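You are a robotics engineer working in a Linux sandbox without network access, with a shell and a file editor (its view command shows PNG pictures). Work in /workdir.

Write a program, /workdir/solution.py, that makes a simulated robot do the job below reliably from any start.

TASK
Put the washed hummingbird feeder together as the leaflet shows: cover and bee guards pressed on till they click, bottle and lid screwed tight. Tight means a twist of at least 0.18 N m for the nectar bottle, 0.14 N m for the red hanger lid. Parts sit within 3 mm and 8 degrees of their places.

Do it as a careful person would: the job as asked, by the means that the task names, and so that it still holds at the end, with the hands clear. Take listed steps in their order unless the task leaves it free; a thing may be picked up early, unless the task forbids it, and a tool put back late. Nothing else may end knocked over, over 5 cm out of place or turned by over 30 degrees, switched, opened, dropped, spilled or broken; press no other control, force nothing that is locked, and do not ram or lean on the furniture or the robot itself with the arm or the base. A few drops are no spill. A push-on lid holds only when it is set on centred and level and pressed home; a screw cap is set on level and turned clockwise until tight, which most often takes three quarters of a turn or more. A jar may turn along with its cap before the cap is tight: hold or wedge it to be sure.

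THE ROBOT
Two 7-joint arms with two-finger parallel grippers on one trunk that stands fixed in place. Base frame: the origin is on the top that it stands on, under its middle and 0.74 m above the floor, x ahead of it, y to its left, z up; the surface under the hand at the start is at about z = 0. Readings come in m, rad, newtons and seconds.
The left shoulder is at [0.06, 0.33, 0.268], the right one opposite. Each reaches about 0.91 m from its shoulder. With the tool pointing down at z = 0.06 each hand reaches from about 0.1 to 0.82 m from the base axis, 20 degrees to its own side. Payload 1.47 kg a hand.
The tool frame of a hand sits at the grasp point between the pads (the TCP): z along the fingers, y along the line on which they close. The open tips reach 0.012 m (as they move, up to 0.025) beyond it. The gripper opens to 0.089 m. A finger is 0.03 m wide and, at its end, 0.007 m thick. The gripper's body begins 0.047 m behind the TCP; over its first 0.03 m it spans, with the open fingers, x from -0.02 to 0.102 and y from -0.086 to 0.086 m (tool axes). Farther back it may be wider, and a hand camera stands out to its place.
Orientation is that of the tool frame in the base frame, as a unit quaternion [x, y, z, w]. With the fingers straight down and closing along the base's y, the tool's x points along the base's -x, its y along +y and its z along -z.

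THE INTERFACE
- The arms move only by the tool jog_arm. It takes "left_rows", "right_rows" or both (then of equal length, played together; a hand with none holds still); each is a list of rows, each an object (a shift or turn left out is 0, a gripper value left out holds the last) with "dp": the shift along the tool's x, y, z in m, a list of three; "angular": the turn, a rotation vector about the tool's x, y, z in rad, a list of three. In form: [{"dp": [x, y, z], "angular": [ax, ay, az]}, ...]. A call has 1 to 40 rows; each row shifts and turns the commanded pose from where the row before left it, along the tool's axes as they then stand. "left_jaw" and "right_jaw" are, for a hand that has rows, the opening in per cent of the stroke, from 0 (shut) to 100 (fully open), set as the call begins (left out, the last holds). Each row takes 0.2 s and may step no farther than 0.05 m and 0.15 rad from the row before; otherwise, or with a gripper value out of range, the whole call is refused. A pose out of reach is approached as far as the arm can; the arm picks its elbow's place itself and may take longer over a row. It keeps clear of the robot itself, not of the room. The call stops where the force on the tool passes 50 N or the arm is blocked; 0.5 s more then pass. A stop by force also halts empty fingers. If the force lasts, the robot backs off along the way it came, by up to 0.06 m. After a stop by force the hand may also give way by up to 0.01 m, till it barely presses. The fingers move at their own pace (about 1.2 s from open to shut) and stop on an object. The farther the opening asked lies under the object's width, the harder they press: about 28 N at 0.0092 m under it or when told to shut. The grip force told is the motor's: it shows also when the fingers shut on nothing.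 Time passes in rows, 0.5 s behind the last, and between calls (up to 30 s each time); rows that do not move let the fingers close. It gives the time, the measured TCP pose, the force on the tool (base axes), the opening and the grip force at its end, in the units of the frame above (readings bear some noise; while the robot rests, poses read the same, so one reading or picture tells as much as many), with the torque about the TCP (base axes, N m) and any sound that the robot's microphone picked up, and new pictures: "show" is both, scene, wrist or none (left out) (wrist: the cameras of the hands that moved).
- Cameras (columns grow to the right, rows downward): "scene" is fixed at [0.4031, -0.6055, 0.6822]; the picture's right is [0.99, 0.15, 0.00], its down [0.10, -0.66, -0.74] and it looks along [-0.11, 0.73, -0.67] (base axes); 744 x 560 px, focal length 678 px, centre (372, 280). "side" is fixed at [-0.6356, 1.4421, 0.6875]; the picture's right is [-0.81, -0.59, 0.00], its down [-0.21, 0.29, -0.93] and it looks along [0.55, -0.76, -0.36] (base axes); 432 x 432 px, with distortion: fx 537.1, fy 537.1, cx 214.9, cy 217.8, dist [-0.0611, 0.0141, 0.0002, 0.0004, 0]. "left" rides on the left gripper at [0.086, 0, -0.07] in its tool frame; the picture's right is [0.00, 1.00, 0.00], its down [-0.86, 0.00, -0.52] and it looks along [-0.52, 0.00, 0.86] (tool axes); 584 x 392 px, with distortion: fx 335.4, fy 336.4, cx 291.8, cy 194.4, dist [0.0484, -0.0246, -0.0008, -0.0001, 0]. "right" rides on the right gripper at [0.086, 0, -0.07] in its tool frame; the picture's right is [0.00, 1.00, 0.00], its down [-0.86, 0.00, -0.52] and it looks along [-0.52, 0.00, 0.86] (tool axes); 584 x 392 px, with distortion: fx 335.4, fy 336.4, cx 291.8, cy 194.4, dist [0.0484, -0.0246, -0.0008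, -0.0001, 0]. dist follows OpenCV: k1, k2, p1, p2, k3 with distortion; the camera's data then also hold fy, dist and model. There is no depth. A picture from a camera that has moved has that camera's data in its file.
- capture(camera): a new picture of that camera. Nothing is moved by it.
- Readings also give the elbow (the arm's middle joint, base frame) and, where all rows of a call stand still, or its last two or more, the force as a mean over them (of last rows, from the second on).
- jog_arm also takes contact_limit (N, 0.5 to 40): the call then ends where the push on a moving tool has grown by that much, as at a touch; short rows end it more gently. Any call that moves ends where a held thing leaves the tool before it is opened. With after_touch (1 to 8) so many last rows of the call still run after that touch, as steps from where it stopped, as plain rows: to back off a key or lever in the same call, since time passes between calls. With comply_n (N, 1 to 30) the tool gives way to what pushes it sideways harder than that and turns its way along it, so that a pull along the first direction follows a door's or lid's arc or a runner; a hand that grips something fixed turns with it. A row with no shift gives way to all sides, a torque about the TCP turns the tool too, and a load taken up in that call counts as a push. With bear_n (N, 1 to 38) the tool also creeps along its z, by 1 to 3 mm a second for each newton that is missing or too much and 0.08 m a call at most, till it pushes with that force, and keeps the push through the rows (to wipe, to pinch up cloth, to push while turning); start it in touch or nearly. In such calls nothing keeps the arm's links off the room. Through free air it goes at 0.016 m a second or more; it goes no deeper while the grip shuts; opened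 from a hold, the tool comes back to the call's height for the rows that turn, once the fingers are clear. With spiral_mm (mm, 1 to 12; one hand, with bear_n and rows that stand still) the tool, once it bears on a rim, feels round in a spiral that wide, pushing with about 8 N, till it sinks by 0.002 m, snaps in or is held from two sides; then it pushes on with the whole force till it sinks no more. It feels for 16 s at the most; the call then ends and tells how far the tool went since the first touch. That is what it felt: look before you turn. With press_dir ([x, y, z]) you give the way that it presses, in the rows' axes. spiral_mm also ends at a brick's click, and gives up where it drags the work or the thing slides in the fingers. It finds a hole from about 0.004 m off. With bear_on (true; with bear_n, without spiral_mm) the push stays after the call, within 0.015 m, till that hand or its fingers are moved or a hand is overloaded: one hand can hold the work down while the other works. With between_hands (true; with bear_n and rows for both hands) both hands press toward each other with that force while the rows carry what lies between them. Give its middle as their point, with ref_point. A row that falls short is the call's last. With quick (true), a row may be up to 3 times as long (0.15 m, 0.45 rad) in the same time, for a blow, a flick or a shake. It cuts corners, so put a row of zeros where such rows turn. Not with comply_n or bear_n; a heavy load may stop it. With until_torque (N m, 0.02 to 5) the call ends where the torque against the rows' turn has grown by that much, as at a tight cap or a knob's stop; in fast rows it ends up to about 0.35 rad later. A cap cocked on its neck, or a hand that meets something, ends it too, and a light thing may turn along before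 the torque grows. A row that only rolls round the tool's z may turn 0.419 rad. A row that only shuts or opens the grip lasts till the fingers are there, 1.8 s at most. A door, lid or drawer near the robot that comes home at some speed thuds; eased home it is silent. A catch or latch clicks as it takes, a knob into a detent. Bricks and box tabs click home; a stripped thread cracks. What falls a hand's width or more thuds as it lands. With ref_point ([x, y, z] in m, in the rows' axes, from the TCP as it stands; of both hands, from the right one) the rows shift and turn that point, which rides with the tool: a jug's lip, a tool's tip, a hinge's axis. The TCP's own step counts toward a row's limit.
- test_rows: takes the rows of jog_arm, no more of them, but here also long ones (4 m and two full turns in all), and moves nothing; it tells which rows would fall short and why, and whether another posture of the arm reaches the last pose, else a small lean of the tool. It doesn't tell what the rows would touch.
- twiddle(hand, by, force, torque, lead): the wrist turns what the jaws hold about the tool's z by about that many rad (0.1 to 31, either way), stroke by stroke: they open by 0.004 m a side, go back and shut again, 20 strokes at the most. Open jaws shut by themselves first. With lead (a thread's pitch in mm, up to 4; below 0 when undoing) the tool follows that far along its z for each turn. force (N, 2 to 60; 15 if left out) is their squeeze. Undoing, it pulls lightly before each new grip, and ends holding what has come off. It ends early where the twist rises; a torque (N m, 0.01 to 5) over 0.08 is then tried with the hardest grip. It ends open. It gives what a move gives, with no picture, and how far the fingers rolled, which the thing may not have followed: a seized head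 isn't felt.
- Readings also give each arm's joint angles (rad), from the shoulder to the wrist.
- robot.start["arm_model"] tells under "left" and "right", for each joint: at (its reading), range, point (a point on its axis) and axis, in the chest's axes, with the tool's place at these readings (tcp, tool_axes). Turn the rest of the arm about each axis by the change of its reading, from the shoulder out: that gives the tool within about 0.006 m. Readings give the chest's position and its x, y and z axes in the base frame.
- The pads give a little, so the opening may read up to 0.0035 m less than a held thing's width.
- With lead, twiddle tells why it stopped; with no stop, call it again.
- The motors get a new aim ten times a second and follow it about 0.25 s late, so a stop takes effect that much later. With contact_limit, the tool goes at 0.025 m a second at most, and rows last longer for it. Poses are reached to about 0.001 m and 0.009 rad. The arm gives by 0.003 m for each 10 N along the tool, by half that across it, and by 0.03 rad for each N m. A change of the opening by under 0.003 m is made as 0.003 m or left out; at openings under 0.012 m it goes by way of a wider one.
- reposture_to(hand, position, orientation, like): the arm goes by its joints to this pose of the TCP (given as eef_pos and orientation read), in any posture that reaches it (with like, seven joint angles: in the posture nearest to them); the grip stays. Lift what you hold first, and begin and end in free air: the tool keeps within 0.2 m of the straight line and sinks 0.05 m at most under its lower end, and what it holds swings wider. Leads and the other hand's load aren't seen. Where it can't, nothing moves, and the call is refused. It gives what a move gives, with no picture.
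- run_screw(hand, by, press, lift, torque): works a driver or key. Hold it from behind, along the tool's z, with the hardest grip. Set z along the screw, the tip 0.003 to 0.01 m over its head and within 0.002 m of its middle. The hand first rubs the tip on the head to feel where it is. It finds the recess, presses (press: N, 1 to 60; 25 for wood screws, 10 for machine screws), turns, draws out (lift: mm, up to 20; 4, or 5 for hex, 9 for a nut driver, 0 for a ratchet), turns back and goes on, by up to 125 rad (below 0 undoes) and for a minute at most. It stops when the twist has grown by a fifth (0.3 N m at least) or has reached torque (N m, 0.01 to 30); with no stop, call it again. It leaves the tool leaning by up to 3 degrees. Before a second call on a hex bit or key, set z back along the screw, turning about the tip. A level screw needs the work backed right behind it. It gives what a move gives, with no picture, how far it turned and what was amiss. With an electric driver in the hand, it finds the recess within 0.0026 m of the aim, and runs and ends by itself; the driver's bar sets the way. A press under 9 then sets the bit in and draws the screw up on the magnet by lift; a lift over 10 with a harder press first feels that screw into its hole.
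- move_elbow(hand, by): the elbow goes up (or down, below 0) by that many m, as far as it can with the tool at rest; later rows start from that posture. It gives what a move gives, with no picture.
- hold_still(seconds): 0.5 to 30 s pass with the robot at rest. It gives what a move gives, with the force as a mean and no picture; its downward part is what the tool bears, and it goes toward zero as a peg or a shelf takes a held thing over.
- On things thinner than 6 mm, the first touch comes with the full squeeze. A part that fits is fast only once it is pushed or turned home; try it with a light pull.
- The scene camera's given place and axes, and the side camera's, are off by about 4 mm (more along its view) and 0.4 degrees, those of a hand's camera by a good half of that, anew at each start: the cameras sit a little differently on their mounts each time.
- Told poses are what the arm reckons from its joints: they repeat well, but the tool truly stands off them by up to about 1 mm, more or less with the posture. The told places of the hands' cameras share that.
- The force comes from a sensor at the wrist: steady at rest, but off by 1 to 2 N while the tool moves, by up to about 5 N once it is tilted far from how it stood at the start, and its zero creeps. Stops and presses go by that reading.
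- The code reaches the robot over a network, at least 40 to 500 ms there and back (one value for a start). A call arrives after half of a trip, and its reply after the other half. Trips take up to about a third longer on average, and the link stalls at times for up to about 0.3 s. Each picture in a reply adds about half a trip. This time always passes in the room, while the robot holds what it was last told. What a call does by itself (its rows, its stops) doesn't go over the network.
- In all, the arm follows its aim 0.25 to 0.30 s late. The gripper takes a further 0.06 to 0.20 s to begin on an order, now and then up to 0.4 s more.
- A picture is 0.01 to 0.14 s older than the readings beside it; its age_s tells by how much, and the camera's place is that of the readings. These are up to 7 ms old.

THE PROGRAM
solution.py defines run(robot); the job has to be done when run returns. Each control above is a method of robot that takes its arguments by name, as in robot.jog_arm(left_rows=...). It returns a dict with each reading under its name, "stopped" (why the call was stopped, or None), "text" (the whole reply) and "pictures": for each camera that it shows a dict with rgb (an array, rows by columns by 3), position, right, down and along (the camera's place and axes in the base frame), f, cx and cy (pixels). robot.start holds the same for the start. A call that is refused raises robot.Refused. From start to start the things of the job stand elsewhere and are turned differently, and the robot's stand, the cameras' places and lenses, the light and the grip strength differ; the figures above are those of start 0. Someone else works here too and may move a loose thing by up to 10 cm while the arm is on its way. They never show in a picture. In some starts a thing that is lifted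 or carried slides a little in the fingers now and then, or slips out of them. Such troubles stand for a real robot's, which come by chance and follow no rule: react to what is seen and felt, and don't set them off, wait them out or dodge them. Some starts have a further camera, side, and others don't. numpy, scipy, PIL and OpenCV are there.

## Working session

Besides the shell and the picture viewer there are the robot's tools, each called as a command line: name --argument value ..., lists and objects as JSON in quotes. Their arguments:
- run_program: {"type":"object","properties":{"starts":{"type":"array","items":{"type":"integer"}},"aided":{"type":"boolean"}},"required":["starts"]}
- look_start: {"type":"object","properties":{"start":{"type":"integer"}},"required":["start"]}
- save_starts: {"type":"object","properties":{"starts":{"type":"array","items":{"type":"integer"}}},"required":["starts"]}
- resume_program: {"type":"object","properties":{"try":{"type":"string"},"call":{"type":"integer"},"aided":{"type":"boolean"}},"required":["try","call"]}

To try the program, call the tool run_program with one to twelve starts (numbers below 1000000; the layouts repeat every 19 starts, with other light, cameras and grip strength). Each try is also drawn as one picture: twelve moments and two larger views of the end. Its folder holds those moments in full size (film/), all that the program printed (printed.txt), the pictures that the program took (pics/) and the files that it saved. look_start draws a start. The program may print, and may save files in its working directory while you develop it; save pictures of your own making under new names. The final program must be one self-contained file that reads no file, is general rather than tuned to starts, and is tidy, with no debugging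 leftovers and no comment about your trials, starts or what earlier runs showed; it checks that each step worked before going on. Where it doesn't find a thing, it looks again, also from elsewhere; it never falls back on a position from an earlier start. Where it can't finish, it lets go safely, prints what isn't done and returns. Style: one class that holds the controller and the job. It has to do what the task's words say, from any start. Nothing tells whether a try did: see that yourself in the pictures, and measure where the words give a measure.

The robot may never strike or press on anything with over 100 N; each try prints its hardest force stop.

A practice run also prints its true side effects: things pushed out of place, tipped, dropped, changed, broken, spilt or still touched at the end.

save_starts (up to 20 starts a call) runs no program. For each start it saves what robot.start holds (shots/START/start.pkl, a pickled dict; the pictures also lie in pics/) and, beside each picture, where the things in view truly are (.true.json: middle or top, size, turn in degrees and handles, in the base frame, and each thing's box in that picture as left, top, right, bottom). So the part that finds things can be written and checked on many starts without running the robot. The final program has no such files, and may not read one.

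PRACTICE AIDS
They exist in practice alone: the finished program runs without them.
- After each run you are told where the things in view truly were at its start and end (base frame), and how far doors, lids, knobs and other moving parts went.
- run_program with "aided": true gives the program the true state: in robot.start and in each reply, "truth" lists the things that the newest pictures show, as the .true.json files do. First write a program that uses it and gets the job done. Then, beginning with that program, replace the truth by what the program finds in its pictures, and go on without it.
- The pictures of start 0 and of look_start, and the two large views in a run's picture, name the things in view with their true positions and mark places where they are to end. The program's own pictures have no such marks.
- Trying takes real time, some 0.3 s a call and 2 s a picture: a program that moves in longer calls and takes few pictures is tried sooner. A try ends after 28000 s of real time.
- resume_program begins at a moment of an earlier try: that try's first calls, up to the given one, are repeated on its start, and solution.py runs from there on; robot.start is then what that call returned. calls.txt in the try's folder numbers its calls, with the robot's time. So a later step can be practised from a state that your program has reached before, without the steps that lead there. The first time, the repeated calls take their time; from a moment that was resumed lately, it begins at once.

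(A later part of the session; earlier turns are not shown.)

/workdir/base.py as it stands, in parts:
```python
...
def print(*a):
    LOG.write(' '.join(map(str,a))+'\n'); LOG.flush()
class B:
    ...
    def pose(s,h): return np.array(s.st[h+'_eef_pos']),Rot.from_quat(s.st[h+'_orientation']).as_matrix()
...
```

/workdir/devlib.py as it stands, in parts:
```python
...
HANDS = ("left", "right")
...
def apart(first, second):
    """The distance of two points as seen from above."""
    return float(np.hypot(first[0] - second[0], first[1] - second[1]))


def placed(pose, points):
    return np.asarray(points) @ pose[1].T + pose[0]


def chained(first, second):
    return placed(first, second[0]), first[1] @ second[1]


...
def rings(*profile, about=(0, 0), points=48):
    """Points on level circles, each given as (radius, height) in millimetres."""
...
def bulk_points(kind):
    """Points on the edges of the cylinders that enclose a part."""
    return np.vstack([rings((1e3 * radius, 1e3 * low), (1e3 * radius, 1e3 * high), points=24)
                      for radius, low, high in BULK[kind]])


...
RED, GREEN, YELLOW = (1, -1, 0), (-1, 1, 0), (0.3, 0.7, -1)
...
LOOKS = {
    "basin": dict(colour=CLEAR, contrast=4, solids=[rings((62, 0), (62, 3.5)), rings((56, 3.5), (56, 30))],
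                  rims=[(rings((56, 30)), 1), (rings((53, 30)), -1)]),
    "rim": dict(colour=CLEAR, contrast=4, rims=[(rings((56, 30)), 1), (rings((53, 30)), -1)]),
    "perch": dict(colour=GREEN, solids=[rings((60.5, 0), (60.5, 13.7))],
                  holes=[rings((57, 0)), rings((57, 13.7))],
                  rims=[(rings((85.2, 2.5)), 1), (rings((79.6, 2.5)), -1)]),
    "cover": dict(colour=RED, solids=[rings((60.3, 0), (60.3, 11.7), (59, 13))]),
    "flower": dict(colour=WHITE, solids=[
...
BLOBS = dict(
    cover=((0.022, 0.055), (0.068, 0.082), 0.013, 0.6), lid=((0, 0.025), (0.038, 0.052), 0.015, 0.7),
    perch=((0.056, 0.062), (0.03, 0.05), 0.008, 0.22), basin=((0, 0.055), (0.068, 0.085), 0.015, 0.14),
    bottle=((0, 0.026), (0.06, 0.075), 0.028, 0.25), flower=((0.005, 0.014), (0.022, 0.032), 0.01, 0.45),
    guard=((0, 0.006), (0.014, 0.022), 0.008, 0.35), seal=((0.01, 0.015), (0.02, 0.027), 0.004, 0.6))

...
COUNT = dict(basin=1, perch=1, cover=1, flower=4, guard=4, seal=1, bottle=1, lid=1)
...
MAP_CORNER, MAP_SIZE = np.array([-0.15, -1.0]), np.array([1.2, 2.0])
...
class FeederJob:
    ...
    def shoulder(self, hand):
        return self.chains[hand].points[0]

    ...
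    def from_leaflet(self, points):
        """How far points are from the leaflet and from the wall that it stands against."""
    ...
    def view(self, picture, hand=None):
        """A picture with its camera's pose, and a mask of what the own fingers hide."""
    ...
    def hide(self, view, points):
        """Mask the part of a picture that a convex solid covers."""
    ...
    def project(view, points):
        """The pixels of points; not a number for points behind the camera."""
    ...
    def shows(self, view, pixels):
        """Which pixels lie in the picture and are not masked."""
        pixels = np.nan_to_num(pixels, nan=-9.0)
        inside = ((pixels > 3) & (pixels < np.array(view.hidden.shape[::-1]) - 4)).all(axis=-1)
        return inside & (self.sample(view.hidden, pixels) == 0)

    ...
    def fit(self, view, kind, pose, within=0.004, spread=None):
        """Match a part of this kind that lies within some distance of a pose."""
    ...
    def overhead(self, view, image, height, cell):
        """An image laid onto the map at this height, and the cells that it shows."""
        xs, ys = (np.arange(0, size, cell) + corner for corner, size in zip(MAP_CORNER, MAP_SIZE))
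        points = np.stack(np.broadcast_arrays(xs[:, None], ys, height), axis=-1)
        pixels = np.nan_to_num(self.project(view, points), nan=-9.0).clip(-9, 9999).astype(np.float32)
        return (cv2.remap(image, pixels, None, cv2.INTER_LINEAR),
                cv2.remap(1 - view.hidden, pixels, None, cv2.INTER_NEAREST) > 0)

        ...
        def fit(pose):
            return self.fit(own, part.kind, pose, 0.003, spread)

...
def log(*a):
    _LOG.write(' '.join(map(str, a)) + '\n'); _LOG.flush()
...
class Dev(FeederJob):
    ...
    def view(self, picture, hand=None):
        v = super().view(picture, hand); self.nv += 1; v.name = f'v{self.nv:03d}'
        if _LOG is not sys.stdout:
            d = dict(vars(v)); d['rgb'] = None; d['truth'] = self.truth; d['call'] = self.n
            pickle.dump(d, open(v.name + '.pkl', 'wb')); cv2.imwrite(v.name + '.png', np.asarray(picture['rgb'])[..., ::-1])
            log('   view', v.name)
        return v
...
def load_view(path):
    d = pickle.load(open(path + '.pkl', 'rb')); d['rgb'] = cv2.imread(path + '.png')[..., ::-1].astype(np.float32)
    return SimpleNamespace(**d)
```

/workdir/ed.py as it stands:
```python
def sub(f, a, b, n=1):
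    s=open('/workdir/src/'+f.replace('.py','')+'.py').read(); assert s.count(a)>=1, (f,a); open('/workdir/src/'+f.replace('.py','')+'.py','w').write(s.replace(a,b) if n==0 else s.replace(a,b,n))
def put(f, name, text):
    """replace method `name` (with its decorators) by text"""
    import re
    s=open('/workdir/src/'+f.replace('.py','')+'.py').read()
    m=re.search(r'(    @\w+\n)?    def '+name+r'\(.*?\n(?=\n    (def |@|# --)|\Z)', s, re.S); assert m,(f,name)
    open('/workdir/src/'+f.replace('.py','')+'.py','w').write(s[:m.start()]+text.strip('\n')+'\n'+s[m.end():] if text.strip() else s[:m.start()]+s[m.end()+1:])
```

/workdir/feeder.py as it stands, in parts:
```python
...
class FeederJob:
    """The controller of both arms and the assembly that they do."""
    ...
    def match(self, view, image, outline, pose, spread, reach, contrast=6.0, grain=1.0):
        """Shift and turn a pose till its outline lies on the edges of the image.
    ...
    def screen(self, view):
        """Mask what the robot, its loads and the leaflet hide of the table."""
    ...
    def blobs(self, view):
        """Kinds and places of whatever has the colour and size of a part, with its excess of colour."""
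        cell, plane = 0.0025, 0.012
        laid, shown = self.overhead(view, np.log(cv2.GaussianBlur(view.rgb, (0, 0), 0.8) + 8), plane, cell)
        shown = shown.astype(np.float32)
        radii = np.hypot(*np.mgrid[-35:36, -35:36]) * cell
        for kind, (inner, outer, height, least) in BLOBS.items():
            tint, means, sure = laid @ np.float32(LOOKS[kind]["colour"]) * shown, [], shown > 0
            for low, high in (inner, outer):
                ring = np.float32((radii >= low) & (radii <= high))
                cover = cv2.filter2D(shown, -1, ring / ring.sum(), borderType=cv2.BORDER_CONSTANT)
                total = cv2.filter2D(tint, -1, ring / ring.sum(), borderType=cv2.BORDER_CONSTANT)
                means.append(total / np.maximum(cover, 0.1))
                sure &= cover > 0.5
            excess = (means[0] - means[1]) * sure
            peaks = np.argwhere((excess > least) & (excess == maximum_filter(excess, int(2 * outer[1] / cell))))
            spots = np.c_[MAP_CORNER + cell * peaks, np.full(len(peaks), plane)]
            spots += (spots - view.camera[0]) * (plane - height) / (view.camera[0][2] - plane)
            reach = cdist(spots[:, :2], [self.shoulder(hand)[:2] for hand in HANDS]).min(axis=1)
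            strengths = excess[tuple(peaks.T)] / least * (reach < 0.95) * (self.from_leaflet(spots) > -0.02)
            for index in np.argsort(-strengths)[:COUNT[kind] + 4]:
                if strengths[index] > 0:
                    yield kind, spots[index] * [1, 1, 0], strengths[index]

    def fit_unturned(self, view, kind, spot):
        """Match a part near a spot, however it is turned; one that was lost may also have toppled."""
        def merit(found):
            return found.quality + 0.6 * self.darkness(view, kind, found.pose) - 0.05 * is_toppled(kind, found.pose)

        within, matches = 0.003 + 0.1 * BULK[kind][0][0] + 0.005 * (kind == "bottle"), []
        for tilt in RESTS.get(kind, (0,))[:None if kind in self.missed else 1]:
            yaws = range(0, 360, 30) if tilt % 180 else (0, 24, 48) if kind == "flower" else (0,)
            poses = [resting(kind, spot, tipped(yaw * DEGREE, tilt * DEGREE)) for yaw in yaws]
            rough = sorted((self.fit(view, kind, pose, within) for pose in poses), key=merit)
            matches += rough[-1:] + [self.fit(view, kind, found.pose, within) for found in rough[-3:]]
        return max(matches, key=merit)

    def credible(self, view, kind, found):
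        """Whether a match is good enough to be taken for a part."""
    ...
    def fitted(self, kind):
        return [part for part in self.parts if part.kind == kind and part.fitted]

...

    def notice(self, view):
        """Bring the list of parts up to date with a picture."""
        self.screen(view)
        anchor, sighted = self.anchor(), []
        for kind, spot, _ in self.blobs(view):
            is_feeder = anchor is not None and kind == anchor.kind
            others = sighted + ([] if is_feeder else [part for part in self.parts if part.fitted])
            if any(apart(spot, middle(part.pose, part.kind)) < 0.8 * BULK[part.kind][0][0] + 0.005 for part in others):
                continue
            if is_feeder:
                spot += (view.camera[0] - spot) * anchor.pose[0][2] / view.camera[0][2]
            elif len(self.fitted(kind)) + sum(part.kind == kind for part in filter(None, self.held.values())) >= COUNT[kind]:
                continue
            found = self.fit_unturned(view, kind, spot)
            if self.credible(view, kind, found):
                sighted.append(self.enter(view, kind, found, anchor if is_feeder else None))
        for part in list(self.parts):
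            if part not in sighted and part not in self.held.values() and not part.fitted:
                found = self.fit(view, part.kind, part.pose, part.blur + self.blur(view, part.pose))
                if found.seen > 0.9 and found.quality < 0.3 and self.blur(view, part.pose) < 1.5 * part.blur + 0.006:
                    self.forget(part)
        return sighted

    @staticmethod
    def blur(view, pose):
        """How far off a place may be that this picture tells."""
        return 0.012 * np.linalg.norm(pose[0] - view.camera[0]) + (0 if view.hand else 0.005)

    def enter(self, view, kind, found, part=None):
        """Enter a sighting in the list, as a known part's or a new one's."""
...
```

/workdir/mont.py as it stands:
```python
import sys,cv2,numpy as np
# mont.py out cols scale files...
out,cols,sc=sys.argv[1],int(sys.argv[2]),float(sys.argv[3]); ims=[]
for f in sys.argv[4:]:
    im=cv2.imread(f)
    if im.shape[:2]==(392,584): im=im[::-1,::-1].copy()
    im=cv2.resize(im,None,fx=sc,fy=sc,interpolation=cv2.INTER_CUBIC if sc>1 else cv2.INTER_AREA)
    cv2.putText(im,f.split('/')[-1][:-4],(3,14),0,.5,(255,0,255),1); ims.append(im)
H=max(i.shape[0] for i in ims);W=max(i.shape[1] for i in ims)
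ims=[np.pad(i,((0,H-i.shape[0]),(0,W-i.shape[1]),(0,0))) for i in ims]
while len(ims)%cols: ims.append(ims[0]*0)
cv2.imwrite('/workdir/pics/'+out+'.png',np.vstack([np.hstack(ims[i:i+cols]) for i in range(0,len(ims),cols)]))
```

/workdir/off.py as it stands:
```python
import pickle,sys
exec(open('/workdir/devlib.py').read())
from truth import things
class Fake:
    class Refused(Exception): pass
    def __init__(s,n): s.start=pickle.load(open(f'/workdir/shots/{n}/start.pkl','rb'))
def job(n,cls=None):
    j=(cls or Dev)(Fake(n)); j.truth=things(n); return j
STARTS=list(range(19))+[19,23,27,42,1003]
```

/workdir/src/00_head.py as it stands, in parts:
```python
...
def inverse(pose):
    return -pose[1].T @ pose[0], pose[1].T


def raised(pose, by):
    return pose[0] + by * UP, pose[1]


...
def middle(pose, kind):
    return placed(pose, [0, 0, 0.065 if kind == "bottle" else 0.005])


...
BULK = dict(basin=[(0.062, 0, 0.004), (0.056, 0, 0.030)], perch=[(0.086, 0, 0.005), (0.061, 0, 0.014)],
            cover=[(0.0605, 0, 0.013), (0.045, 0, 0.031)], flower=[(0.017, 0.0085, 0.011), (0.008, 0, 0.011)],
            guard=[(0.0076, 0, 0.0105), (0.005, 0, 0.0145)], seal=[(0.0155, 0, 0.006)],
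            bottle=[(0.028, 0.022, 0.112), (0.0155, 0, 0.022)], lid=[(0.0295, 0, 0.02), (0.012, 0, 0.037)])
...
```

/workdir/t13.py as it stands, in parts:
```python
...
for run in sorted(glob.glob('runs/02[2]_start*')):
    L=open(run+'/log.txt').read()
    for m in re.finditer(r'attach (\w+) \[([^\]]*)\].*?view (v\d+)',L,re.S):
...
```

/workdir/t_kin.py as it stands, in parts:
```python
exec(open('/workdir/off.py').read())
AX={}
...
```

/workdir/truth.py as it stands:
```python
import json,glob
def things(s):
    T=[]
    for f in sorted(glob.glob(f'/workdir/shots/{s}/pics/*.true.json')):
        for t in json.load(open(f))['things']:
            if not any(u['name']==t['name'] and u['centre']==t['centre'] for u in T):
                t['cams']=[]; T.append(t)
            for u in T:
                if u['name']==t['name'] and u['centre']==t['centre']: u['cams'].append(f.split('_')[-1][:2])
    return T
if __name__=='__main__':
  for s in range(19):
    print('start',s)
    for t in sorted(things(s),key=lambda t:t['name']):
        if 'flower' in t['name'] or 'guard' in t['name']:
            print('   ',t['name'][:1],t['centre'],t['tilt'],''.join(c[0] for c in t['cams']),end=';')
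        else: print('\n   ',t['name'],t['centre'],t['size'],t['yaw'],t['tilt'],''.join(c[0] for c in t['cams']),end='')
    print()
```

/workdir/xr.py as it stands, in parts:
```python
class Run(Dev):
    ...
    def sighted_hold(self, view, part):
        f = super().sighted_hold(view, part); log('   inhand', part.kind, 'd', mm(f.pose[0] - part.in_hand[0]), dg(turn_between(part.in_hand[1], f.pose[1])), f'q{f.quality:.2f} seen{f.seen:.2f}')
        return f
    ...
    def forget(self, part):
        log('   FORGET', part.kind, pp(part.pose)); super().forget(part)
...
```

```bash
cd /workdir; d=runs/025_start103; e=runs/025_start10; f=runs/025_start102; python3 mont.py a 3 1 $d/v106.png $d/v107.png $e/v101.png $e/v103.png $f/v081.png $f/v082.png; python3 - <<'E'
import pickle
for p,n in (('runs/025_start103/v107','lid'),('runs/025_start10/v103','seal')):
    d=pickle.load(open(p+'.pkl','rb'))
    print([t for t in d['truth'] if n in t['name'] or 'cover' in t['name']])
E
```

```text
[{'name': 'red basin cover', 'centre': [0.383, 0.24, 0.038], 'size': [0.121, 0.121, 0.031], 'yaw': -106.0, 'tilt': 0, 'foot_top_z': [0.022, 0.053]}, {'name': 'red hanger lid', 'centre': [0.221, 0.563, 0.014], 'size': [0.059, 0.059, 0.037], 'yaw': 103.0, 'tilt': 143, 'foot_top_z': [-0.018, 0.047]}]
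[{'name': 'black seal ring', 'centre': [0.281, -0.031, 0.047], 'size': [0.031, 0.031, 0.006], 'yaw': -67.0, 'tilt': 132, 'foot_top_z': [0.029, 0.066]}, {'name': 'red basin cover', 'centre': [0.283, -0.029, 0.038], 'size': [0.121, 0.121, 0.031], 'yaw': 107.0, 'tilt': 0, 'foot_top_z': [0.022, 0.053]}]
```

View /workdir/pics/a.png

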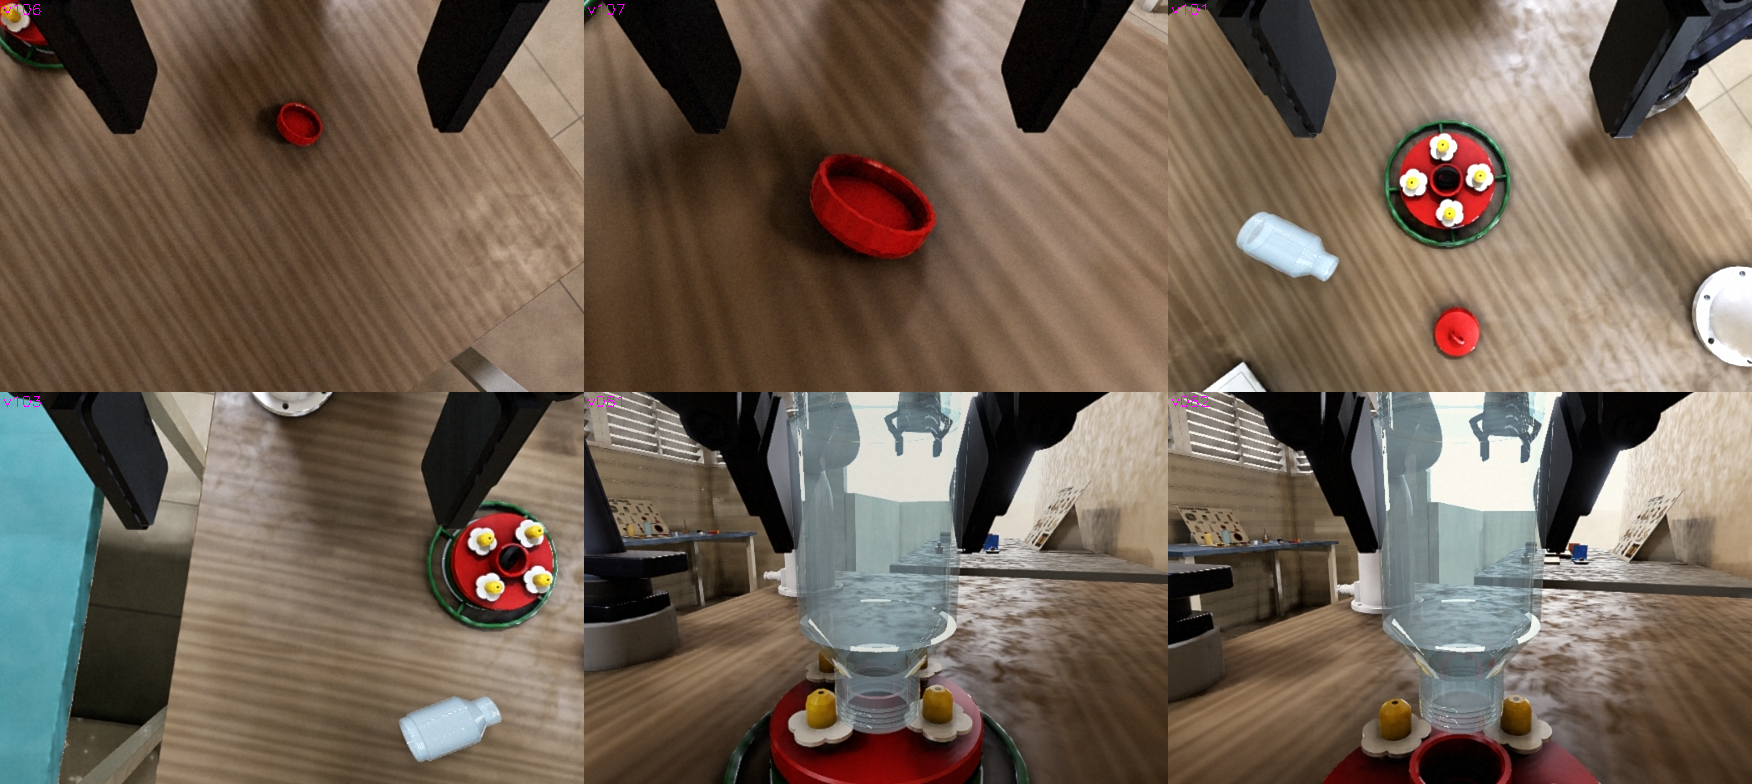

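```bash
cd /workdir
python3 - <<'E'
from ed import *
sub('00_head','''    "cover": dict(colour=RED,''','''    "rail": dict(colour=GREEN, rims=[(rings((85.2, 6)), 1), (rings((79.6, 6)), -1)]),
    "cover": dict(colour=RED,''')
sub('00_head','''seal=((0.01, 0.015), (0.02, 0.027), 0.004, 0.6))''','''seal=((0.01, 0.015), (0.02, 0.027), 0.004, 0.6),
    rail=((0.079, 0.086), (0.093, 0.105), 0.006, 0.15))''')
put('40_find','blobs','''
    def blobs(self, view, kinds):
        """Kinds and places of whatever has the colour and size of one of these kinds, the plainest first."""
        cell, plane = 0.0025, 0.012
        laid, shown = self.overhead(view, np.log(cv2.GaussianBlur(view.rgb, (0, 0), 0.8) + 8), plane, cell)
        shown = shown.astype(np.float32)
        radii = np.hypot(*np.mgrid[-42:43, -42:43]) * cell
        for kind in kinds:
            inner, outer, height, least = BLOBS[kind]
            tint, means, sure = laid @ np.float32(LOOKS[kind]["colour"]) * shown, [], (shown > 0) | (kind == "rail")
            for low, high in (inner, outer):
                ring = np.float32((radii >= low) & (radii <= high))
                cover = cv2.filter2D(shown, -1, ring / ring.sum(), borderType=cv2.BORDER_CONSTANT)
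                total = cv2.filter2D(tint, -1, ring / ring.sum(), borderType=cv2.BORDER_CONSTANT)
                means.append(total / np.maximum(cover, 0.1))
                sure &= cover > (0.35 if kind == "rail" else 0.5)
            excess = (means[0] - means[1]) * sure
            peaks = np.argwhere((excess > least) & (excess == maximum_filter(excess, int(2 * outer[1] / cell))))
            spots = np.c_[MAP_CORNER + cell * peaks, np.full(len(peaks), plane)]
            spots += (spots - view.camera[0]) * (plane - height) / (view.camera[0][2] - plane)
            reach = cdist(spots[:, :2], [self.shoulder(hand)[:2] for hand in HANDS]).min(axis=1)
            strengths = excess[tuple(peaks.T)] * (reach < 0.95) * (self.from_leaflet(spots) > -0.02)
            for index in np.argsort(-strengths)[:COUNT.get(kind, 1) + 4]:
                if strengths[index] > 0:
                    yield kind, spots[index] * [1, 1, 0]
''')
E
cat > t14.py <<'E'
exec(open('/workdir/off.py').read())
import glob,re,collections
res=collections.defaultdict(list)
for d in sorted(glob.glob('runs/025_*')):
    s=int(d.split('start')[1]); j=job(s%19)
    L=open(d+'/log.txt').read()
    first=int(re.findall(r'view v(\d+)',L[:L.index('attach perch')])[-1])+1
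    for f in sorted(glob.glob(d+'/v*.pkl'))[first:first+150]:
        v=load_view(f[:-4]); T=[t for t in v.truth or [] if 'perch' in t['name']]
        if not T or T[0]['tilt']>5: continue
        if int(f[-7:-4])%2 and v.hand: continue
        c=np.array(T[0]['centre'])*[1,1,0]
        if os.path.exists(f[:-4]+'.hold'):
            k,ih,_=pickle.load(open(f[:-4]+'.hold','rb')); j.hide(v,placed(chained(v.tool,ih),bulk_points(k)))
        seen=j.shows(v,j.project(v,c+rings((82,6)))).mean()
        out=[]
        for _,spot in j.blobs(v,['rail']):
            fd=j.fit(v,'rail',(spot,np.eye(3)),0.006); out.append((apart(fd.pose[0],c),fd.quality,fd.seen))
        good=[o for o in out if o[0]<0.012]; bad=[o for o in out if o[0]>=0.012]
        if seen>0.3 or bad: print(f[9:-4],v.hand,f'seen{seen:.2f}',[(round(a*1e3,1),round(b,2),round(c,2)) for a,b,c in good],'BAD' if bad else '',[(round(a*1e3),round(b,2),round(c,2)) for a,b,c in bad])
E
cat build.sh; cat devlib.py | head -5; ./build.sh xr.py; timeout 550 python3 t14.py > /tmp/t14.out; wc -l /tmp/t14.out
```

```text
#!/bin/sh
# build.sh            -> final solution.py ; build.sh tail.py -> dev version
cd /workdir; cat src/[0-8]*.py > feeder.py; cat feeder.py dev.py > devlib.py
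if [ -n "$1" ]; then cat devlib.py "$@" > solution.py; else cat feeder.py src/9*.py > solution.py; fi
python3 -c "import ast;ast.parse(open('/workdir/solution.py').read())"
"""Puts the hummingbird feeder together as its leaflet shows.

Lengths are in metres, angles in radians. A pose is a pair (position, rotation
matrix). The origin of a part is the middle of its underside; that of the
bottle is the middle of its neck's mouth, with z along its axis.
572 /tmp/t14.out
```

```bash
cd /workdir; python3 - <<'E'
import re,ast,numpy as np
rows=[]
for l in open('/tmp/t14.out'):
    m=re.match(r'(\S+) (\S+) seen(\S+) (\[.*?\]) (BAD)? ?(\[.*\])',l)
    if not m: print(l); continue
    g=eval(m[4],dict(np=np)); b=eval(m[6],dict(np=np)); rows.append((m[1],m[2],float(m[3]),g,b))
for hand in ('scene','hand'):
  for lo,hi in ((.3,.45),(.45,.6),(.6,.8),(.8,1.1)):
    R=[r for r in rows if lo<=r[2]<hi and (r[1]=='None')==(hand=='scene')]
    if not R: continue
    G=np.array([r[3][0] for r in R if r[3]])
    print(hand,lo,hi,len(R),'found',len(G), 'err',np.percentile(G[:,0],[50,95,100]) if len(G) else '', 'q',np.percentile(G[:,1],[0,5,25,50]) if len(G) else '')
B=[(b,r[0]) for r in rows for b in r[4]]
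print(len(B)); print(sorted(B,key=lambda x:-x[0][1]*(x[0][2]>0.25))[:12])
print([ (r[0],r[2]) for r in rows if r[2]>.6 and not r[3]][:30])
E
```

```text
scene 0.8 1.1 202 found 108 err [4.4 9.5 9.5] q [0.57 0.68 0.7  0.74]
hand 0.3 0.45 54 found 30 err [1.55 3.01 4.4 ] q [0.31  0.373 0.64  0.805]
hand 0.45 0.6 15 found 11 err [1.7  2.75 3.1 ] q [0.43 0.44 0.53 0.67]
hand 0.6 0.8 86 found 47 err [1.  2.  3.7] q [0.5  0.58 0.7  0.76]
hand 0.8 1.1 77 found 55 err [1.1  2.33 3.3 ] q [0.57  0.601 0.73  0.84 ]
1474
[((12, np.float64(1.0), np.float64(1.0)), 'start18/v095'), ((12, np.float64(1.0), np.float64(1.0)), 'start18/v132'), ((12, np.float64(1.0), np.float64(1.0)), 'start18/v182'), ((12, np.float64(1.0), np.float64(1.0)), 'start18/v188'), ((14, np.float64(0.99), np.float64(1.0)), 'start104/v108'), ((12, np.float64(0.99), np.float64(1.0)), 'start18/v103'), ((12, np.float64(0.99), np.float64(1.0)), 'start18/v134'), ((12, np.float64(0.99), np.float64(1.0)), 'start18/v158'), ((12, np.float64(0.99), np.float64(1.0)), 'start18/v164'), ((12, np.float64(0.99), np.float64(1.0)), 'start18/v166'), ((12, np.float64(0.99), np.float64(1.0)), 'start18/v170'), ((12, np.float64(0.99), np.float64(1.0)), 'start18/v176')]
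[('start10/v030', 0.65), ('start10/v042', 0.62), ('start10/v054', 0.67), ('start10/v066', 0.65), ('start10/v072', 1.0), ('start101/v026', 0.65), ('start101/v032', 0.65), ('start101/v038', 0.65), ('start101/v044', 0.65), ('start101/v060', 1.0), ('start101/v066', 1.0), ('start101/v082', 0.65), ('start101/v094', 1.0), ('start102/v028', 1.0), ('start102/v046', 1.0), ('start102/v052', 0.69), ('start102/v058', 1.0), ('start103/v038', 1.0), ('start103/v050', 1.0), ('start103/v056', 0.65), ('start103/v062', 0.65), ('start103/v068', 1.0), ('start104/v020', 0.92), ('start104/v026', 1.0), ('start104/v032', 0.67), ('start104/v038', 1.0), ('start104/v044', 1.0), ('start104/v050', 1.0), ('start104/v056', 1.0), ('start104/v062', 0.69)]
```

```bash
cd /workdir; python3 - <<'E'
from ed import *
sub('00_head','''seal=((0.01, 0.015), (0.02, 0.027), 0.004, 0.6),
    rail=((0.079, 0.086), (0.093, 0.105), 0.006, 0.15))''','''seal=((0.01, 0.015), (0.02, 0.027), 0.004, 0.6))''')
sub('40_find','''[], (shown > 0) | (kind == "rail")''','[], shown > 0')
sub('40_find','''cover > (0.35 if kind == "rail" else 0.5)''','cover > 0.5')
sub('40_find','COUNT.get(kind, 1)','COUNT[kind]')
sub('40_find','-42:43, -42:43','-35:36, -35:36')
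sub('40_find','''    def fit_unturned(''','''    def rail(self, view):
        """The match of the perch's green rail, by which the feeder shows whatever is on it."""
        cell, logs = 0.0025, np.log(cv2.GaussianBlur(view.rgb, (0, 0), 0.8) + 8)
        green = np.clip((logs[..., 1] - logs[..., ::2].mean(axis=2)) / 0.25, 0, 1)
        laid, shown = self.overhead(view, green, 0.006, cell)
        beside = np.abs(np.hypot(*np.mgrid[-40:41, -40:41]) * cell - 0.0824)
        votes = cv2.filter2D(laid * shown, -1, np.float32((beside < 0.003) - 0.5 * (np.abs(beside - 0.011) < 0.003)))
        peak = np.unravel_index(np.argmax(votes), votes.shape)
        return self.fit(view, "rail", (np.r_[MAP_CORNER + cell * np.array(peak), 0], np.eye(3)), 0.004)

    def fit_unturned(''')
s=open('t14.py').read()
s=s.replace('''        for _,spot in j.blobs(v,['rail']):
            fd=j.fit(v,'rail',(spot,np.eye(3)),0.006); out''','''        if 1:
            fd=j.rail(v); out''').replace('o[0]<0.012','o[0]<0.016').replace('o[0]>=0.012','o[0]>=0.016').replace('seen>0.3 or','seen>0.15 or').replace(":first+150]",":first+110]")
open('t14.py','w').write(s)
open('t14b.py','w').write('''
import re,ast,numpy as np
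rows=[]
for l in open('/tmp/t14.out'):
    m=re.match(r'(\\S+) (\\S+) seen(\\S+) (\\[.*?\\]) (BAD)? ?(\\[.*\\])',l)
    if not m: print(l); continue
    g=eval(m[4],dict(np=np)); b=eval(m[6],dict(np=np)); rows.append((m[1],m[2],float(m[3]),g,b))
for hand in ('scene','hand'):
  for lo,hi in ((.15,.3),(.3,.45),(.45,.6),(.6,.8),(.8,1.1)):
    R=[r for r in rows if lo<=r[2]<hi and (r[1]=='None')==(hand=='scene')]
    if not R: continue
    G=np.array([r[3][0] for r in R if r[3]])
    print(hand,lo,hi,len(R),'found',len(G), 'err',np.percentile(G[:,0],[50,95,100]) if len(G) else '', 'q',np.percentile(G[:,1],[0,5,25,50]) if len(G) else '')
B=[(tuple(map(float,b)),r[0]) for r in rows for b in r[4]]
print(len(B)); print(sorted(B,key=lambda x:-x[0][1]*(x[0][2]>0.25))[:12])
print([ (r[0],r[2]) for r in rows if r[2]>.4 and not r[3]][:30])
''')
E
./build.sh xr.py; timeout 550 python3 t14.py > /tmp/t14.out; python3 t14b.py
```

```text
scene 0.8 1.1 80 found 80 err [12.2 13.6 13.6] q [0.32 0.66 0.7  0.88]
hand 0.15 0.3 50 found 47 err [1.3  3.46 3.8 ] q [0.   0.39 0.54 0.63]
hand 0.3 0.45 47 found 44 err [1.55 2.7  3.1 ] q [0.25   0.4115 0.5075 0.68  ]
hand 0.45 0.6 14 found 14 err [1.6   2.645 3.1  ] q [0.44   0.4465 0.5125 0.585 ]
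hand 0.6 0.8 80 found 80 err [0.8   1.905 3.   ] q [0.43   0.5095 0.6    0.72  ]
hand 0.8 1.1 57 found 57 err [0.9  2.44 3.3 ] q [0.54  0.578 0.66  0.71 ]
212
[((452.0, 0.17, 0.27), 'start101/v112'), ((731.0, 0.17, 1.0), 'start109/v100'), ((408.0, 0.14, 0.27), 'start18/v064'), ((158.0, 0.13, 0.41), 'start104/v054'), ((1134.0, 0.1, 0.97), 'start18/v100'), ((529.0, 0.1, 0.56), 'start18/v102'), ((1058.0, 0.08, 1.0), 'start13/v108'), ((422.0, 0.07, 0.27), 'start102/v056'), ((960.0, 0.07, 0.89), 'start12/v104'), ((161.0, 0.06, 0.58), 'start103/v110'), ((163.0, 0.06, 0.94), 'start13/v026'), ((328.0, 0.06, 0.59), 'start16/v050')]
[]
```

```bash
cd /workdir; python3 - <<'E'
from ed import *
put('40_find','notice','''
    def notice(self, view):
        """Bring the list of parts up to date with a picture; tell which loose ones it shows."""
        self.screen(view)
        anchor, sighted = self.anchor(), []
        built = [part for part in self.parts if part.fitted and self.fitted("perch")]
        if built:
            found = self.rail(view)
            if found.quality > 0.35 and found.seen > 0.25:
                found.pose = raised(found.pose, anchor.pose[0][2])
                self.enter(view, anchor.kind, found, anchor)
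        busy = Counter(part.kind for part in built + list(filter(None, self.held.values())))
        for kind, spot in self.blobs(view, [kind for kind in BLOBS if busy[kind] < COUNT[kind]]):
            if all(apart(spot, middle(part.pose, part.kind)) > 0.8 * BULK[part.kind][0][0] + 0.005
                   for part in built + sighted):
                found = self.fit_unturned(view, kind, spot)
                if self.credible(view, kind, found):
                    sighted.append(self.enter(view, kind, found, anchor if kind == "basin" else None))
        for part in list(self.parts):
            if part not in sighted and part not in self.held.values() and not part.fitted:
                found = self.fit(view, part.kind, part.pose, part.blur + self.blur(view, part.pose))
                if found.seen > 0.9 and found.quality < 0.3 and self.blur(view, part.pose) < 1.5 * part.blur + 0.006:
                    self.forget(part)
        return sighted
''')
E
cat > t15.py <<'E'
exec(open('/workdir/off.py').read())
import glob
for f in sorted(glob.glob('runs/02[2-9]*/v*.hold')):
    h=pickle.load(open(f,'rb'))
    if h[0]!='bottle': continue
    v=load_view(f[:-5]); j=job(0)
    T=[t for t in v.truth if 'bottle' in t['name']]
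    if not T: continue
    c=placed(inverse(v.tool),T[0]['centre'])
    own=SimpleNamespace(**{**vars(v),'camera':chained(inverse(v.tool),v.camera)})
    part=SimpleNamespace(kind='bottle',in_hand=h[1])
    a=j.fit(own,'bottle',h[1],0.003,[0.01, 0.0005, 0.01, 0.005, 0.15, 0.005]); b=FeederJob.sighted_hold(j,v,part)
    def e(p): 
        d=c-placed(p,[0,0,.056]); ax=p[1][:,2]; return f"ax{d@ax*1e3:5.1f} lat{d@np.cross([0,1,0],ax)*1e3:5.1f} y{d[1]*1e3:4.1f} t{np.degrees(np.arccos(chained(v.tool,p)[1][2,2])):5.1f}"
    print(f[5:-5].ljust(18),'T',str(T[0]['tilt']).rjust(3),'| prior',e(h[1]),'| local',e(a.pose),f'q{a.quality:.2f}','| best',e(b.pose),f'q{b.quality:.2f}')
E
./build.sh xr.py; python3 t15.py
```

```text
022_start11/v096   T  90 | prior ax  0.4 lat -0.1 y 0.5 t 90.0 | local ax -0.6 lat  0.8 y 0.5 t 90.4 q0.93 | best ax -0.7 lat  0.9 y 0.5 t 90.6 q0.96
022_start11/v097   T   1 | prior ax -0.8 lat  1.0 y-0.2 t  0.0 | local ax -0.8 lat  0.3 y-0.2 t  0.9 q0.73 | best ax -0.9 lat  0.2 y-0.2 t  1.3 q0.77
022_start11/v098   T   2 | prior ax -0.8 lat  0.6 y 0.1 t  0.1 | local ax -0.4 lat  0.4 y 0.1 t  0.7 q0.78 | best ax -0.2 lat  0.6 y 0.2 t  1.4 q0.81
022_start12/v102   T  90 | prior ax -0.0 lat  0.2 y-0.2 t 90.0 | local ax  0.3 lat  1.5 y-0.2 t 91.4 q0.93 | best ax  0.3 lat  1.5 y-0.2 t 91.4 q0.93
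022_start12/v103   T  89 | prior ax  0.1 lat  1.1 y 0.5 t 90.2 | local ax  0.1 lat  1.1 y 0.5 t 90.2 q0.93 | best ax  0.1 lat  1.1 y 0.5 t 90.2 q0.93
022_start12/v107   T  90 | prior ax -0.5 lat  0.1 y-0.4 t 90.3 | local ax -0.7 lat -0.4 y-0.4 t 91.8 q0.99 | best ax -0.7 lat -0.4 y-0.4 t 91.8 q0.99
022_start12/v108   T   1 | prior ax  0.3 lat -0.3 y 0.2 t  0.1 | local ax  0.4 lat -0.7 y 0.2 t  0.3 q0.88 | best ax  0.4 lat -1.0 y 0.2 t  1.0 q0.90
022_start12/v109   T   3 | prior ax -0.8 lat -1.1 y-0.8 t  0.2 | local ax -1.0 lat -0.9 y-0.7 t  0.6 q0.91 | best ax -1.2 lat -0.8 y-0.7 t  0.9 q0.92
022_start13/v119   T  90 | prior ax  0.9 lat -0.0 y-0.0 t 90.0 | local ax -0.4 lat  1.1 y 0.0 t 90.8 q0.85 | best ax -0.4 lat  1.2 y 0.1 t 90.8 q0.89
022_start13/v120   T   1 | prior ax -1.4 lat  1.1 y 0.4 t  0.4 | local ax -1.5 lat  1.3 y 0.4 t  0.6 q0.93 | best ax -1.6 lat  1.3 y 0.4 t  0.7 q0.95
022_start13/v121   T   1 | prior ax -1.1 lat  1.1 y 0.3 t  0.1 | local ax -1.0 lat  1.0 y 0.3 t  0.1 q0.88 | best ax -1.0 lat  1.0 y 0.3 t  0.1 q0.88
022_start15/v100   T  90 | prior ax  0.5 lat -0.2 y-1.0 t 90.0 | local ax -0.5 lat  0.5 y-0.9 t 90.9 q0.94 | best ax -0.4 lat  0.5 y-0.9 t 90.8 q0.95
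022_start15/v101   T   1 | prior ax -0.9 lat  1.4 y-0.1 t  0.1 | local ax -1.4 lat  1.5 y-0.2 t  1.6 q0.89 | best ax -1.4 lat  1.5 y-0.2 t  1.5 q0.91
022_start15/v102   T   2 | prior ax -1.5 lat  1.2 y 0.6 t  0.1 | local ax -1.1 lat  1.3 y 0.6 t  1.0 q0.88 | best ax -1.2 lat  1.3 y 0.6 t  0.8 q0.92
022_start16/v103   T  90 | prior ax -0.6 lat  0.6 y 0.4 t 90.0 | local ax -1.2 lat  1.1 y 0.5 t 90.5 q0.85 | best ax -1.2 lat  1.1 y 0.5 t 90.4 q0.92
022_start16/v104   T   1 | prior ax -0.9 lat  0.5 y-0.3 t  0.1 | local ax -1.2 lat  0.3 y-0.3 t  0.9 q0.92 | best ax -1.2 lat  0.4 y-0.3 t  0.8 q0.94
022_start16/v105   T   1 | prior ax -0.9 lat  0.6 y 0.3 t  0.1 | local ax -0.5 lat  0.3 y 0.2 t  0.3 q0.95 | best ax -0.5 lat  0.3 y 0.2 t  0.3 q0.95
022_start5/v088    T  90 | prior ax  0.7 lat  0.3 y-0.1 t 90.0 | local ax  0.5 lat  0.7 y-0.3 t 91.3 q0.83 | best ax  0.5 lat  0.6 y-0.2 t 91.4 q0.85
022_start5/v089    T  89 | prior ax -0.3 lat  0.7 y-0.1 t 90.0 | local ax -0.4 lat  1.1 y-0.1 t 90.6 q0.87 | best ax -0.4 lat  1.1 y-0.1 t 90.6 q0.88
022_start5/v093    T  90 | prior ax -0.1 lat -0.2 y 0.0 t 90.0 | local ax -0.1 lat -2.0 y-0.4 t 93.0 q0.84 | best ax -0.3 lat -2.3 y-0.7 t 93.8 q0.93
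022_start5/v094    T   4 | prior ax -0.1 lat -2.4 y-0.7 t  0.1 | local ax -0.9 lat  0.3 y-0.2 t  1.6 q0.78 | best ax -0.9 lat  0.0 y-0.1 t  1.1 q0.80
022_start5/v095    T   3 | prior ax -1.0 lat  0.9 y 0.4 t  0.1 | local ax -0.6 lat  0.7 y 0.5 t  1.2 q0.87 | best ax -0.6 lat  0.7 y 0.5 t  1.2 q0.87
022_start6/v100    T  90 | prior ax -0.3 lat  0.2 y 0.9 t 90.0 | local ax -0.2 lat  1.0 y 0.9 t 91.5 q0.95 | best ax -0.2 lat  1.0 y 0.9 t 91.5 q0.97
022_start6/v101    T  88 | prior ax -0.4 lat  0.7 y 0.7 t 89.9 | local ax -0.5 lat  0.7 y 0.7 t 90.1 q0.96 | best ax -0.5 lat  0.7 y 0.7 t 90.1 q0.96
022_start6/v105    T  90 | prior ax -1.3 lat  0.6 y 0.1 t 90.0 | local ax -1.6 lat  0.2 y 0.2 t 91.3 q0.96 | best ax -1.7 lat  0.2 y 0.2 t 91.4 q0.98
022_start6/v106    T   2 | prior ax -1.0 lat -0.3 y 0.5 t  0.1 | local ax -0.7 lat -0.7 y 0.4 t  0.6 q0.79 | best ax -0.7 lat -0.6 y 0.4 t  0.4 q0.83
022_start6/v107    T   2 | prior ax -0.0 lat -0.4 y 0.5 t  0.1 | local ax  0.3 lat -0.3 y 0.6 t  0.8 q0.81 | best ax  0.3 lat -0.2 y 0.5 t  1.1 q0.83
022_start9/v090    T  90 | prior ax  0.3 lat -0.4 y-0.0 t 90.0 | local ax  0.6 lat  1.2 y 0.0 t 91.8 q0.95 | best ax  0.6 lat  1.2 y 0.0 t 91.8 q0.95
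022_start9/v091    T  88 | prior ax  0.1 lat  1.7 y-0.1 t 89.7 | local ax  0.1 lat  1.8 y-0.1 t 89.8 q0.94 | best ax  0.1 lat  1.8 y-0.1 t 89.9 q0.94
022_start9/v095    T  90 | prior ax -0.3 lat  0.1 y-0.3 t 90.0 | local ax -0.9 lat  0.1 y-0.2 t 91.3 q0.96 | best ax -1.0 lat  0.1 y-0.1 t 91.5 q0.97
022_start9/v096    T   6 | prior ax -2.2 lat  3.3 y 0.2 t  0.1 | local ax -1.6 lat  1.4 y 0.3 t  4.8 q0.80 | best ax -1.6 lat  1.3 y 0.3 t  4.7 q0.84
022_start9/v097    T   1 | prior ax -1.0 lat  1.4 y 0.3 t  0.2 | local ax -0.7 lat  1.2 y 0.2 t  0.5 q0.91 | best ax -0.8 lat  1.2 y 0.2 t  0.3 q0.92
025_start101/v109  T  90 | prior ax  0.9 lat -0.4 y-1.2 t 90.0 | local ax  0.2 lat  0.2 y-1.3 t 90.9 q0.82 | best ax  0.0 lat  0.2 y-1.3 t 91.3 q0.96
025_start101/v110  T   1 | prior ax -0.6 lat  0.9 y-0.6 t  0.1 | local ax -0.5 lat  0.8 y-0.7 t  0.3 q0.93 | best ax -0.6 lat  0.8 y-0.7 t  0.7 q0.94
025_start101/v111  T   2 | prior ax -1.1 lat  0.7 y 0.0 t  0.1 | local ax -1.7 lat  1.3 y-0.1 t  0.6 q0.85 | best ax -1.8 lat  1.3 y-0.2 t  1.0 q0.87
025_start102/v080  T  90 | prior ax  0.3 lat -0.3 y 0.0 t 90.0 | local ax -0.7 lat  0.1 y 0.0 t 91.3 q0.97 | best ax -0.8 lat  0.1 y 0.0 t 91.5 q0.98
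025_start102/v081  T   1 | prior ax -1.2 lat  0.3 y-0.5 t  0.1 | local ax -0.3 lat -1.6 y-0.7 t  1.5 q0.70 | best ax -0.3 lat -1.6 y-0.7 t  1.5 q0.70
025_start102/v082  T   3 | prior ax -0.2 lat -1.3 y 0.2 t  0.2 | local ax  0.5 lat -3.6 y 0.3 t  1.5 q0.65 | best ax -5.4 lat -3.0 y 0.4 t  0.9 q0.75
025_start102/v083  T  88 | prior ax -5.5 lat -3.4 y-0.6 t 89.8 | local ax -4.7 lat  1.6 y-0.6 t 82.4 q0.58 | best ax -3.9 lat -0.0 y-0.6 t 94.0 q0.79
025_start102/v087  T 105 | prior ax -3.9 lat-12.4 y-0.4 t 90.0 | local ax -3.1 lat -9.0 y-0.4 t 92.4 q0.34 | best ax -0.5 lat  0.4 y 0.2 t105.4 q0.86
025_start102/v088  T  10 | prior ax -0.6 lat -4.2 y 0.3 t  0.1 | local ax -2.6 lat -0.3 y-0.1 t  8.3 q0.74 | best ax -2.4 lat -0.5 y-0.1 t  9.0 q0.79
025_start102/v119  T  90 | prior ax -2.2 lat  0.8 y-0.4 t 89.8 | local ax -1.5 lat  0.7 y-0.6 t 92.5 q0.74 | best ax -0.5 lat -0.0 y-0.4 t 93.8 q0.85
025_start102/v123  T 109 | prior ax 16.8 lat-15.1 y-0.5 t 89.8 | local ax 10.1 lat-15.0 y-0.7 t 90.5 q0.48 | best ax -2.5 lat -2.8 y-0.2 t111.1 q0.78
025_start102/v124  T  30 | prior ax  0.5 lat -6.6 y-0.0 t  0.3 | local ax  2.4 lat-11.8 y 0.0 t 10.9 q0.37 | best ax  2.4 lat-11.8 y 0.0 t 10.9 q0.37
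025_start102/v189  T  29 | prior ax -0.1 lat -6.8 y 0.8 t  0.1 | local ax  2.5 lat -9.2 y 0.6 t 11.1 q0.35 | best ax  2.7 lat -9.7 y 0.7 t 13.7 q0.36
025_start102/v296  T 118 | prior ax  0.1 lat -7.0 y 0.4 t 90.0 | local ax -1.5 lat  1.3 y 0.6 t 90.0 q0.11 | best ax  3.6 lat -0.5 y 0.4 t103.6 q0.36
025_start102/v300  T 105 | prior ax -3.3 lat-11.2 y-0.8 t 89.8 | local ax -1.4 lat -6.0 y-1.6 t 89.9 q0.38 | best ax -3.5 lat -0.3 y 0.0 t110.2 q0.81
025_start102/v301  T  26 | prior ax -0.1 lat-10.0 y 0.9 t  0.2 | local ax -2.3 lat -8.5 y 0.3 t  7.9 q0.46 | best ax -7.1 lat -4.4 y 2.1 t 22.3 q0.70
025_start102/v402  T  93 | prior ax -6.8 lat -3.8 y 2.0 t 89.8 | local ax -7.3 lat -3.1 y 1.2 t 91.9 q0.57 | best ax -0.3 lat  0.3 y 0.1 t 93.7 q0.79
025_start103/v090  T  90 | prior ax -0.1 lat -0.2 y-0.8 t 89.9 | local ax  0.5 lat  1.5 y-0.8 t 87.9 q0.90 | best ax  0.6 lat  1.6 y-0.9 t 88.2 q0.91
025_start103/v091  T  92 | prior ax  0.1 lat  1.2 y 0.8 t 90.0 | local ax -0.4 lat -0.1 y 0.9 t 90.8 q0.88 | best ax -0.4 lat -0.1 y 0.9 t 90.6 q0.91
025_start103/v095  T  90 | prior ax -0.3 lat -0.4 y 0.0 t 90.0 | local ax -1.1 lat -0.8 y-0.0 t 92.2 q0.96 | best ax -1.1 lat -0.7 y-0.1 t 92.1 q0.96
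025_start103/v096  T   2 | prior ax -1.1 lat -0.2 y-0.6 t  0.2 | local ax -0.7 lat -0.7 y-0.6 t  0.0 q0.77 | best ax -1.2 lat  0.1 y-0.4 t  0.2 q0.81
025_start103/v097  T   2 | prior ax -0.6 lat  0.3 y 0.2 t  0.1 | local ax  0.4 lat -1.0 y 0.0 t  0.0 q0.75 | best ax  0.5 lat -1.2 y-0.0 t  0.1 q0.76
025_start104/v083  T  90 | prior ax -0.0 lat -0.6 y 0.7 t 90.0 | local ax  0.4 lat  0.8 y 0.7 t 91.7 q0.94 | best ax  0.4 lat  0.8 y 0.7 t 91.7 q0.94
025_start104/v084  T  88 | prior ax  0.5 lat  0.9 y-0.4 t 90.0 | local ax  0.5 lat  0.8 y-0.4 t 89.9 q0.89 | best ax  0.5 lat  0.7 y-0.4 t 90.0 q0.90
025_start104/v088  T  90 | prior ax  0.3 lat  0.1 y 0.0 t 90.0 | local ax -0.4 lat -0.2 y 0.0 t 91.8 q0.96 | best ax -0.4 lat -0.4 y 0.1 t 92.3 q0.98
025_start104/v089  T   2 | prior ax -0.4 lat -0.8 y 0.3 t  0.3 | local ax -0.4 lat -0.6 y 0.3 t  0.8 q0.83 | best ax -0.4 lat -0.6 y 0.3 t  0.8 q0.83
025_start104/v090  T   3 | prior ax -0.5 lat  0.0 y 0.1 t  0.1 | local ax -1.3 lat  0.6 y-0.0 t  1.0 q0.82 | best ax -1.5 lat  0.5 y-0.1 t  1.8 q0.86
025_start109/v098  T  90 | prior ax  0.3 lat -0.0 y 0.0 t 90.0 | local ax -0.6 lat  0.6 y 0.0 t 91.3 q0.86 | best ax -0.6 lat  0.6 y 0.0 t 91.3 q0.86
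025_start109/v099  T   1 | prior ax -0.5 lat  1.5 y 0.5 t  0.1 | local ax -0.3 lat  1.1 y 0.6 t  0.0 q0.85 | best ax -0.3 lat  1.2 y 0.6 t  0.0 q0.86
025_start109/v100  T   1 | prior ax  0.2 lat  1.7 y 0.3 t  0.0 | local ax  0.0 lat  1.9 y 0.2 t  0.2 q0.85 | best ax  0.0 lat  1.9 y 0.3 t  0.4 q0.88
025_start12/v097   T  90 | prior ax -0.2 lat -0.1 y 0.9 t 90.0 | local ax  1.0 lat  3.0 y 0.9 t 87.2 q0.83 | best ax  1.0 lat  3.1 y 0.9 t 87.4 q0.88
025_start12/v098   T  93 | prior ax -0.2 lat  3.1 y 0.1 t 89.9 | local ax -1.2 lat  0.2 y 0.1 t 92.2 q0.89 | best ax -1.2 lat  0.2 y 0.1 t 92.2 q0.90
025_start12/v102   T  90 | prior ax -0.2 lat  0.9 y 0.2 t 90.0 | local ax -0.4 lat  0.8 y 0.2 t 90.9 q0.96 | best ax -0.5 lat  0.7 y 0.2 t 91.2 q0.98
025_start12/v103   T   1 | prior ax -0.8 lat  0.6 y-0.2 t  0.1 | local ax -0.1 lat -1.2 y 0.2 t  1.5 q0.85 | best ax -0.1 lat -1.2 y 0.2 t  1.5 q0.85
025_start12/v104   T   2 | prior ax -0.2 lat -1.6 y 0.6 t  0.1 | local ax -1.3 lat  0.8 y 0.5 t  1.4 q0.83 | best ax -1.4 lat  0.9 y 0.5 t  1.2 q0.85
025_start13/v105   T  90 | prior ax  0.7 lat -0.5 y-0.4 t 90.0 | local ax -0.5 lat  0.6 y-0.4 t 90.8 q0.88 | best ax -0.6 lat  0.6 y-0.4 t 91.0 q0.91
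025_start13/v106   T   1 | prior ax -1.2 lat  0.8 y 0.5 t  0.2 | local ax -1.4 lat  0.8 y 0.5 t  0.9 q0.94 | best ax -1.7 lat  0.9 y 0.5 t  1.4 q0.97
025_start13/v107   T   2 | prior ax -1.3 lat  1.1 y-0.1 t  0.2 | local ax -0.8 lat  1.0 y-0.1 t  0.9 q0.88 | best ax -0.8 lat  1.0 y-0.1 t  0.8 q0.95
025_start16/v107   T  90 | prior ax -0.2 lat -0.2 y 0.1 t 90.0 | local ax -0.9 lat  0.5 y 0.2 t 90.5 q0.88 | best ax -1.0 lat  0.4 y 0.2 t 90.8 q0.90
025_start16/v108   T   1 | prior ax -1.6 lat  2.5 y 0.2 t  0.2 | local ax -0.4 lat  0.4 y 0.2 t  0.3 q0.92 | best ax -0.4 lat  0.4 y 0.2 t  0.5 q0.93
025_start16/v109   T   1 | prior ax -0.9 lat  1.4 y 0.2 t  0.1 | local ax -0.7 lat  1.4 y 0.2 t  0.6 q0.88 | best ax -0.9 lat  1.5 y 0.2 t  0.5 q0.90
```

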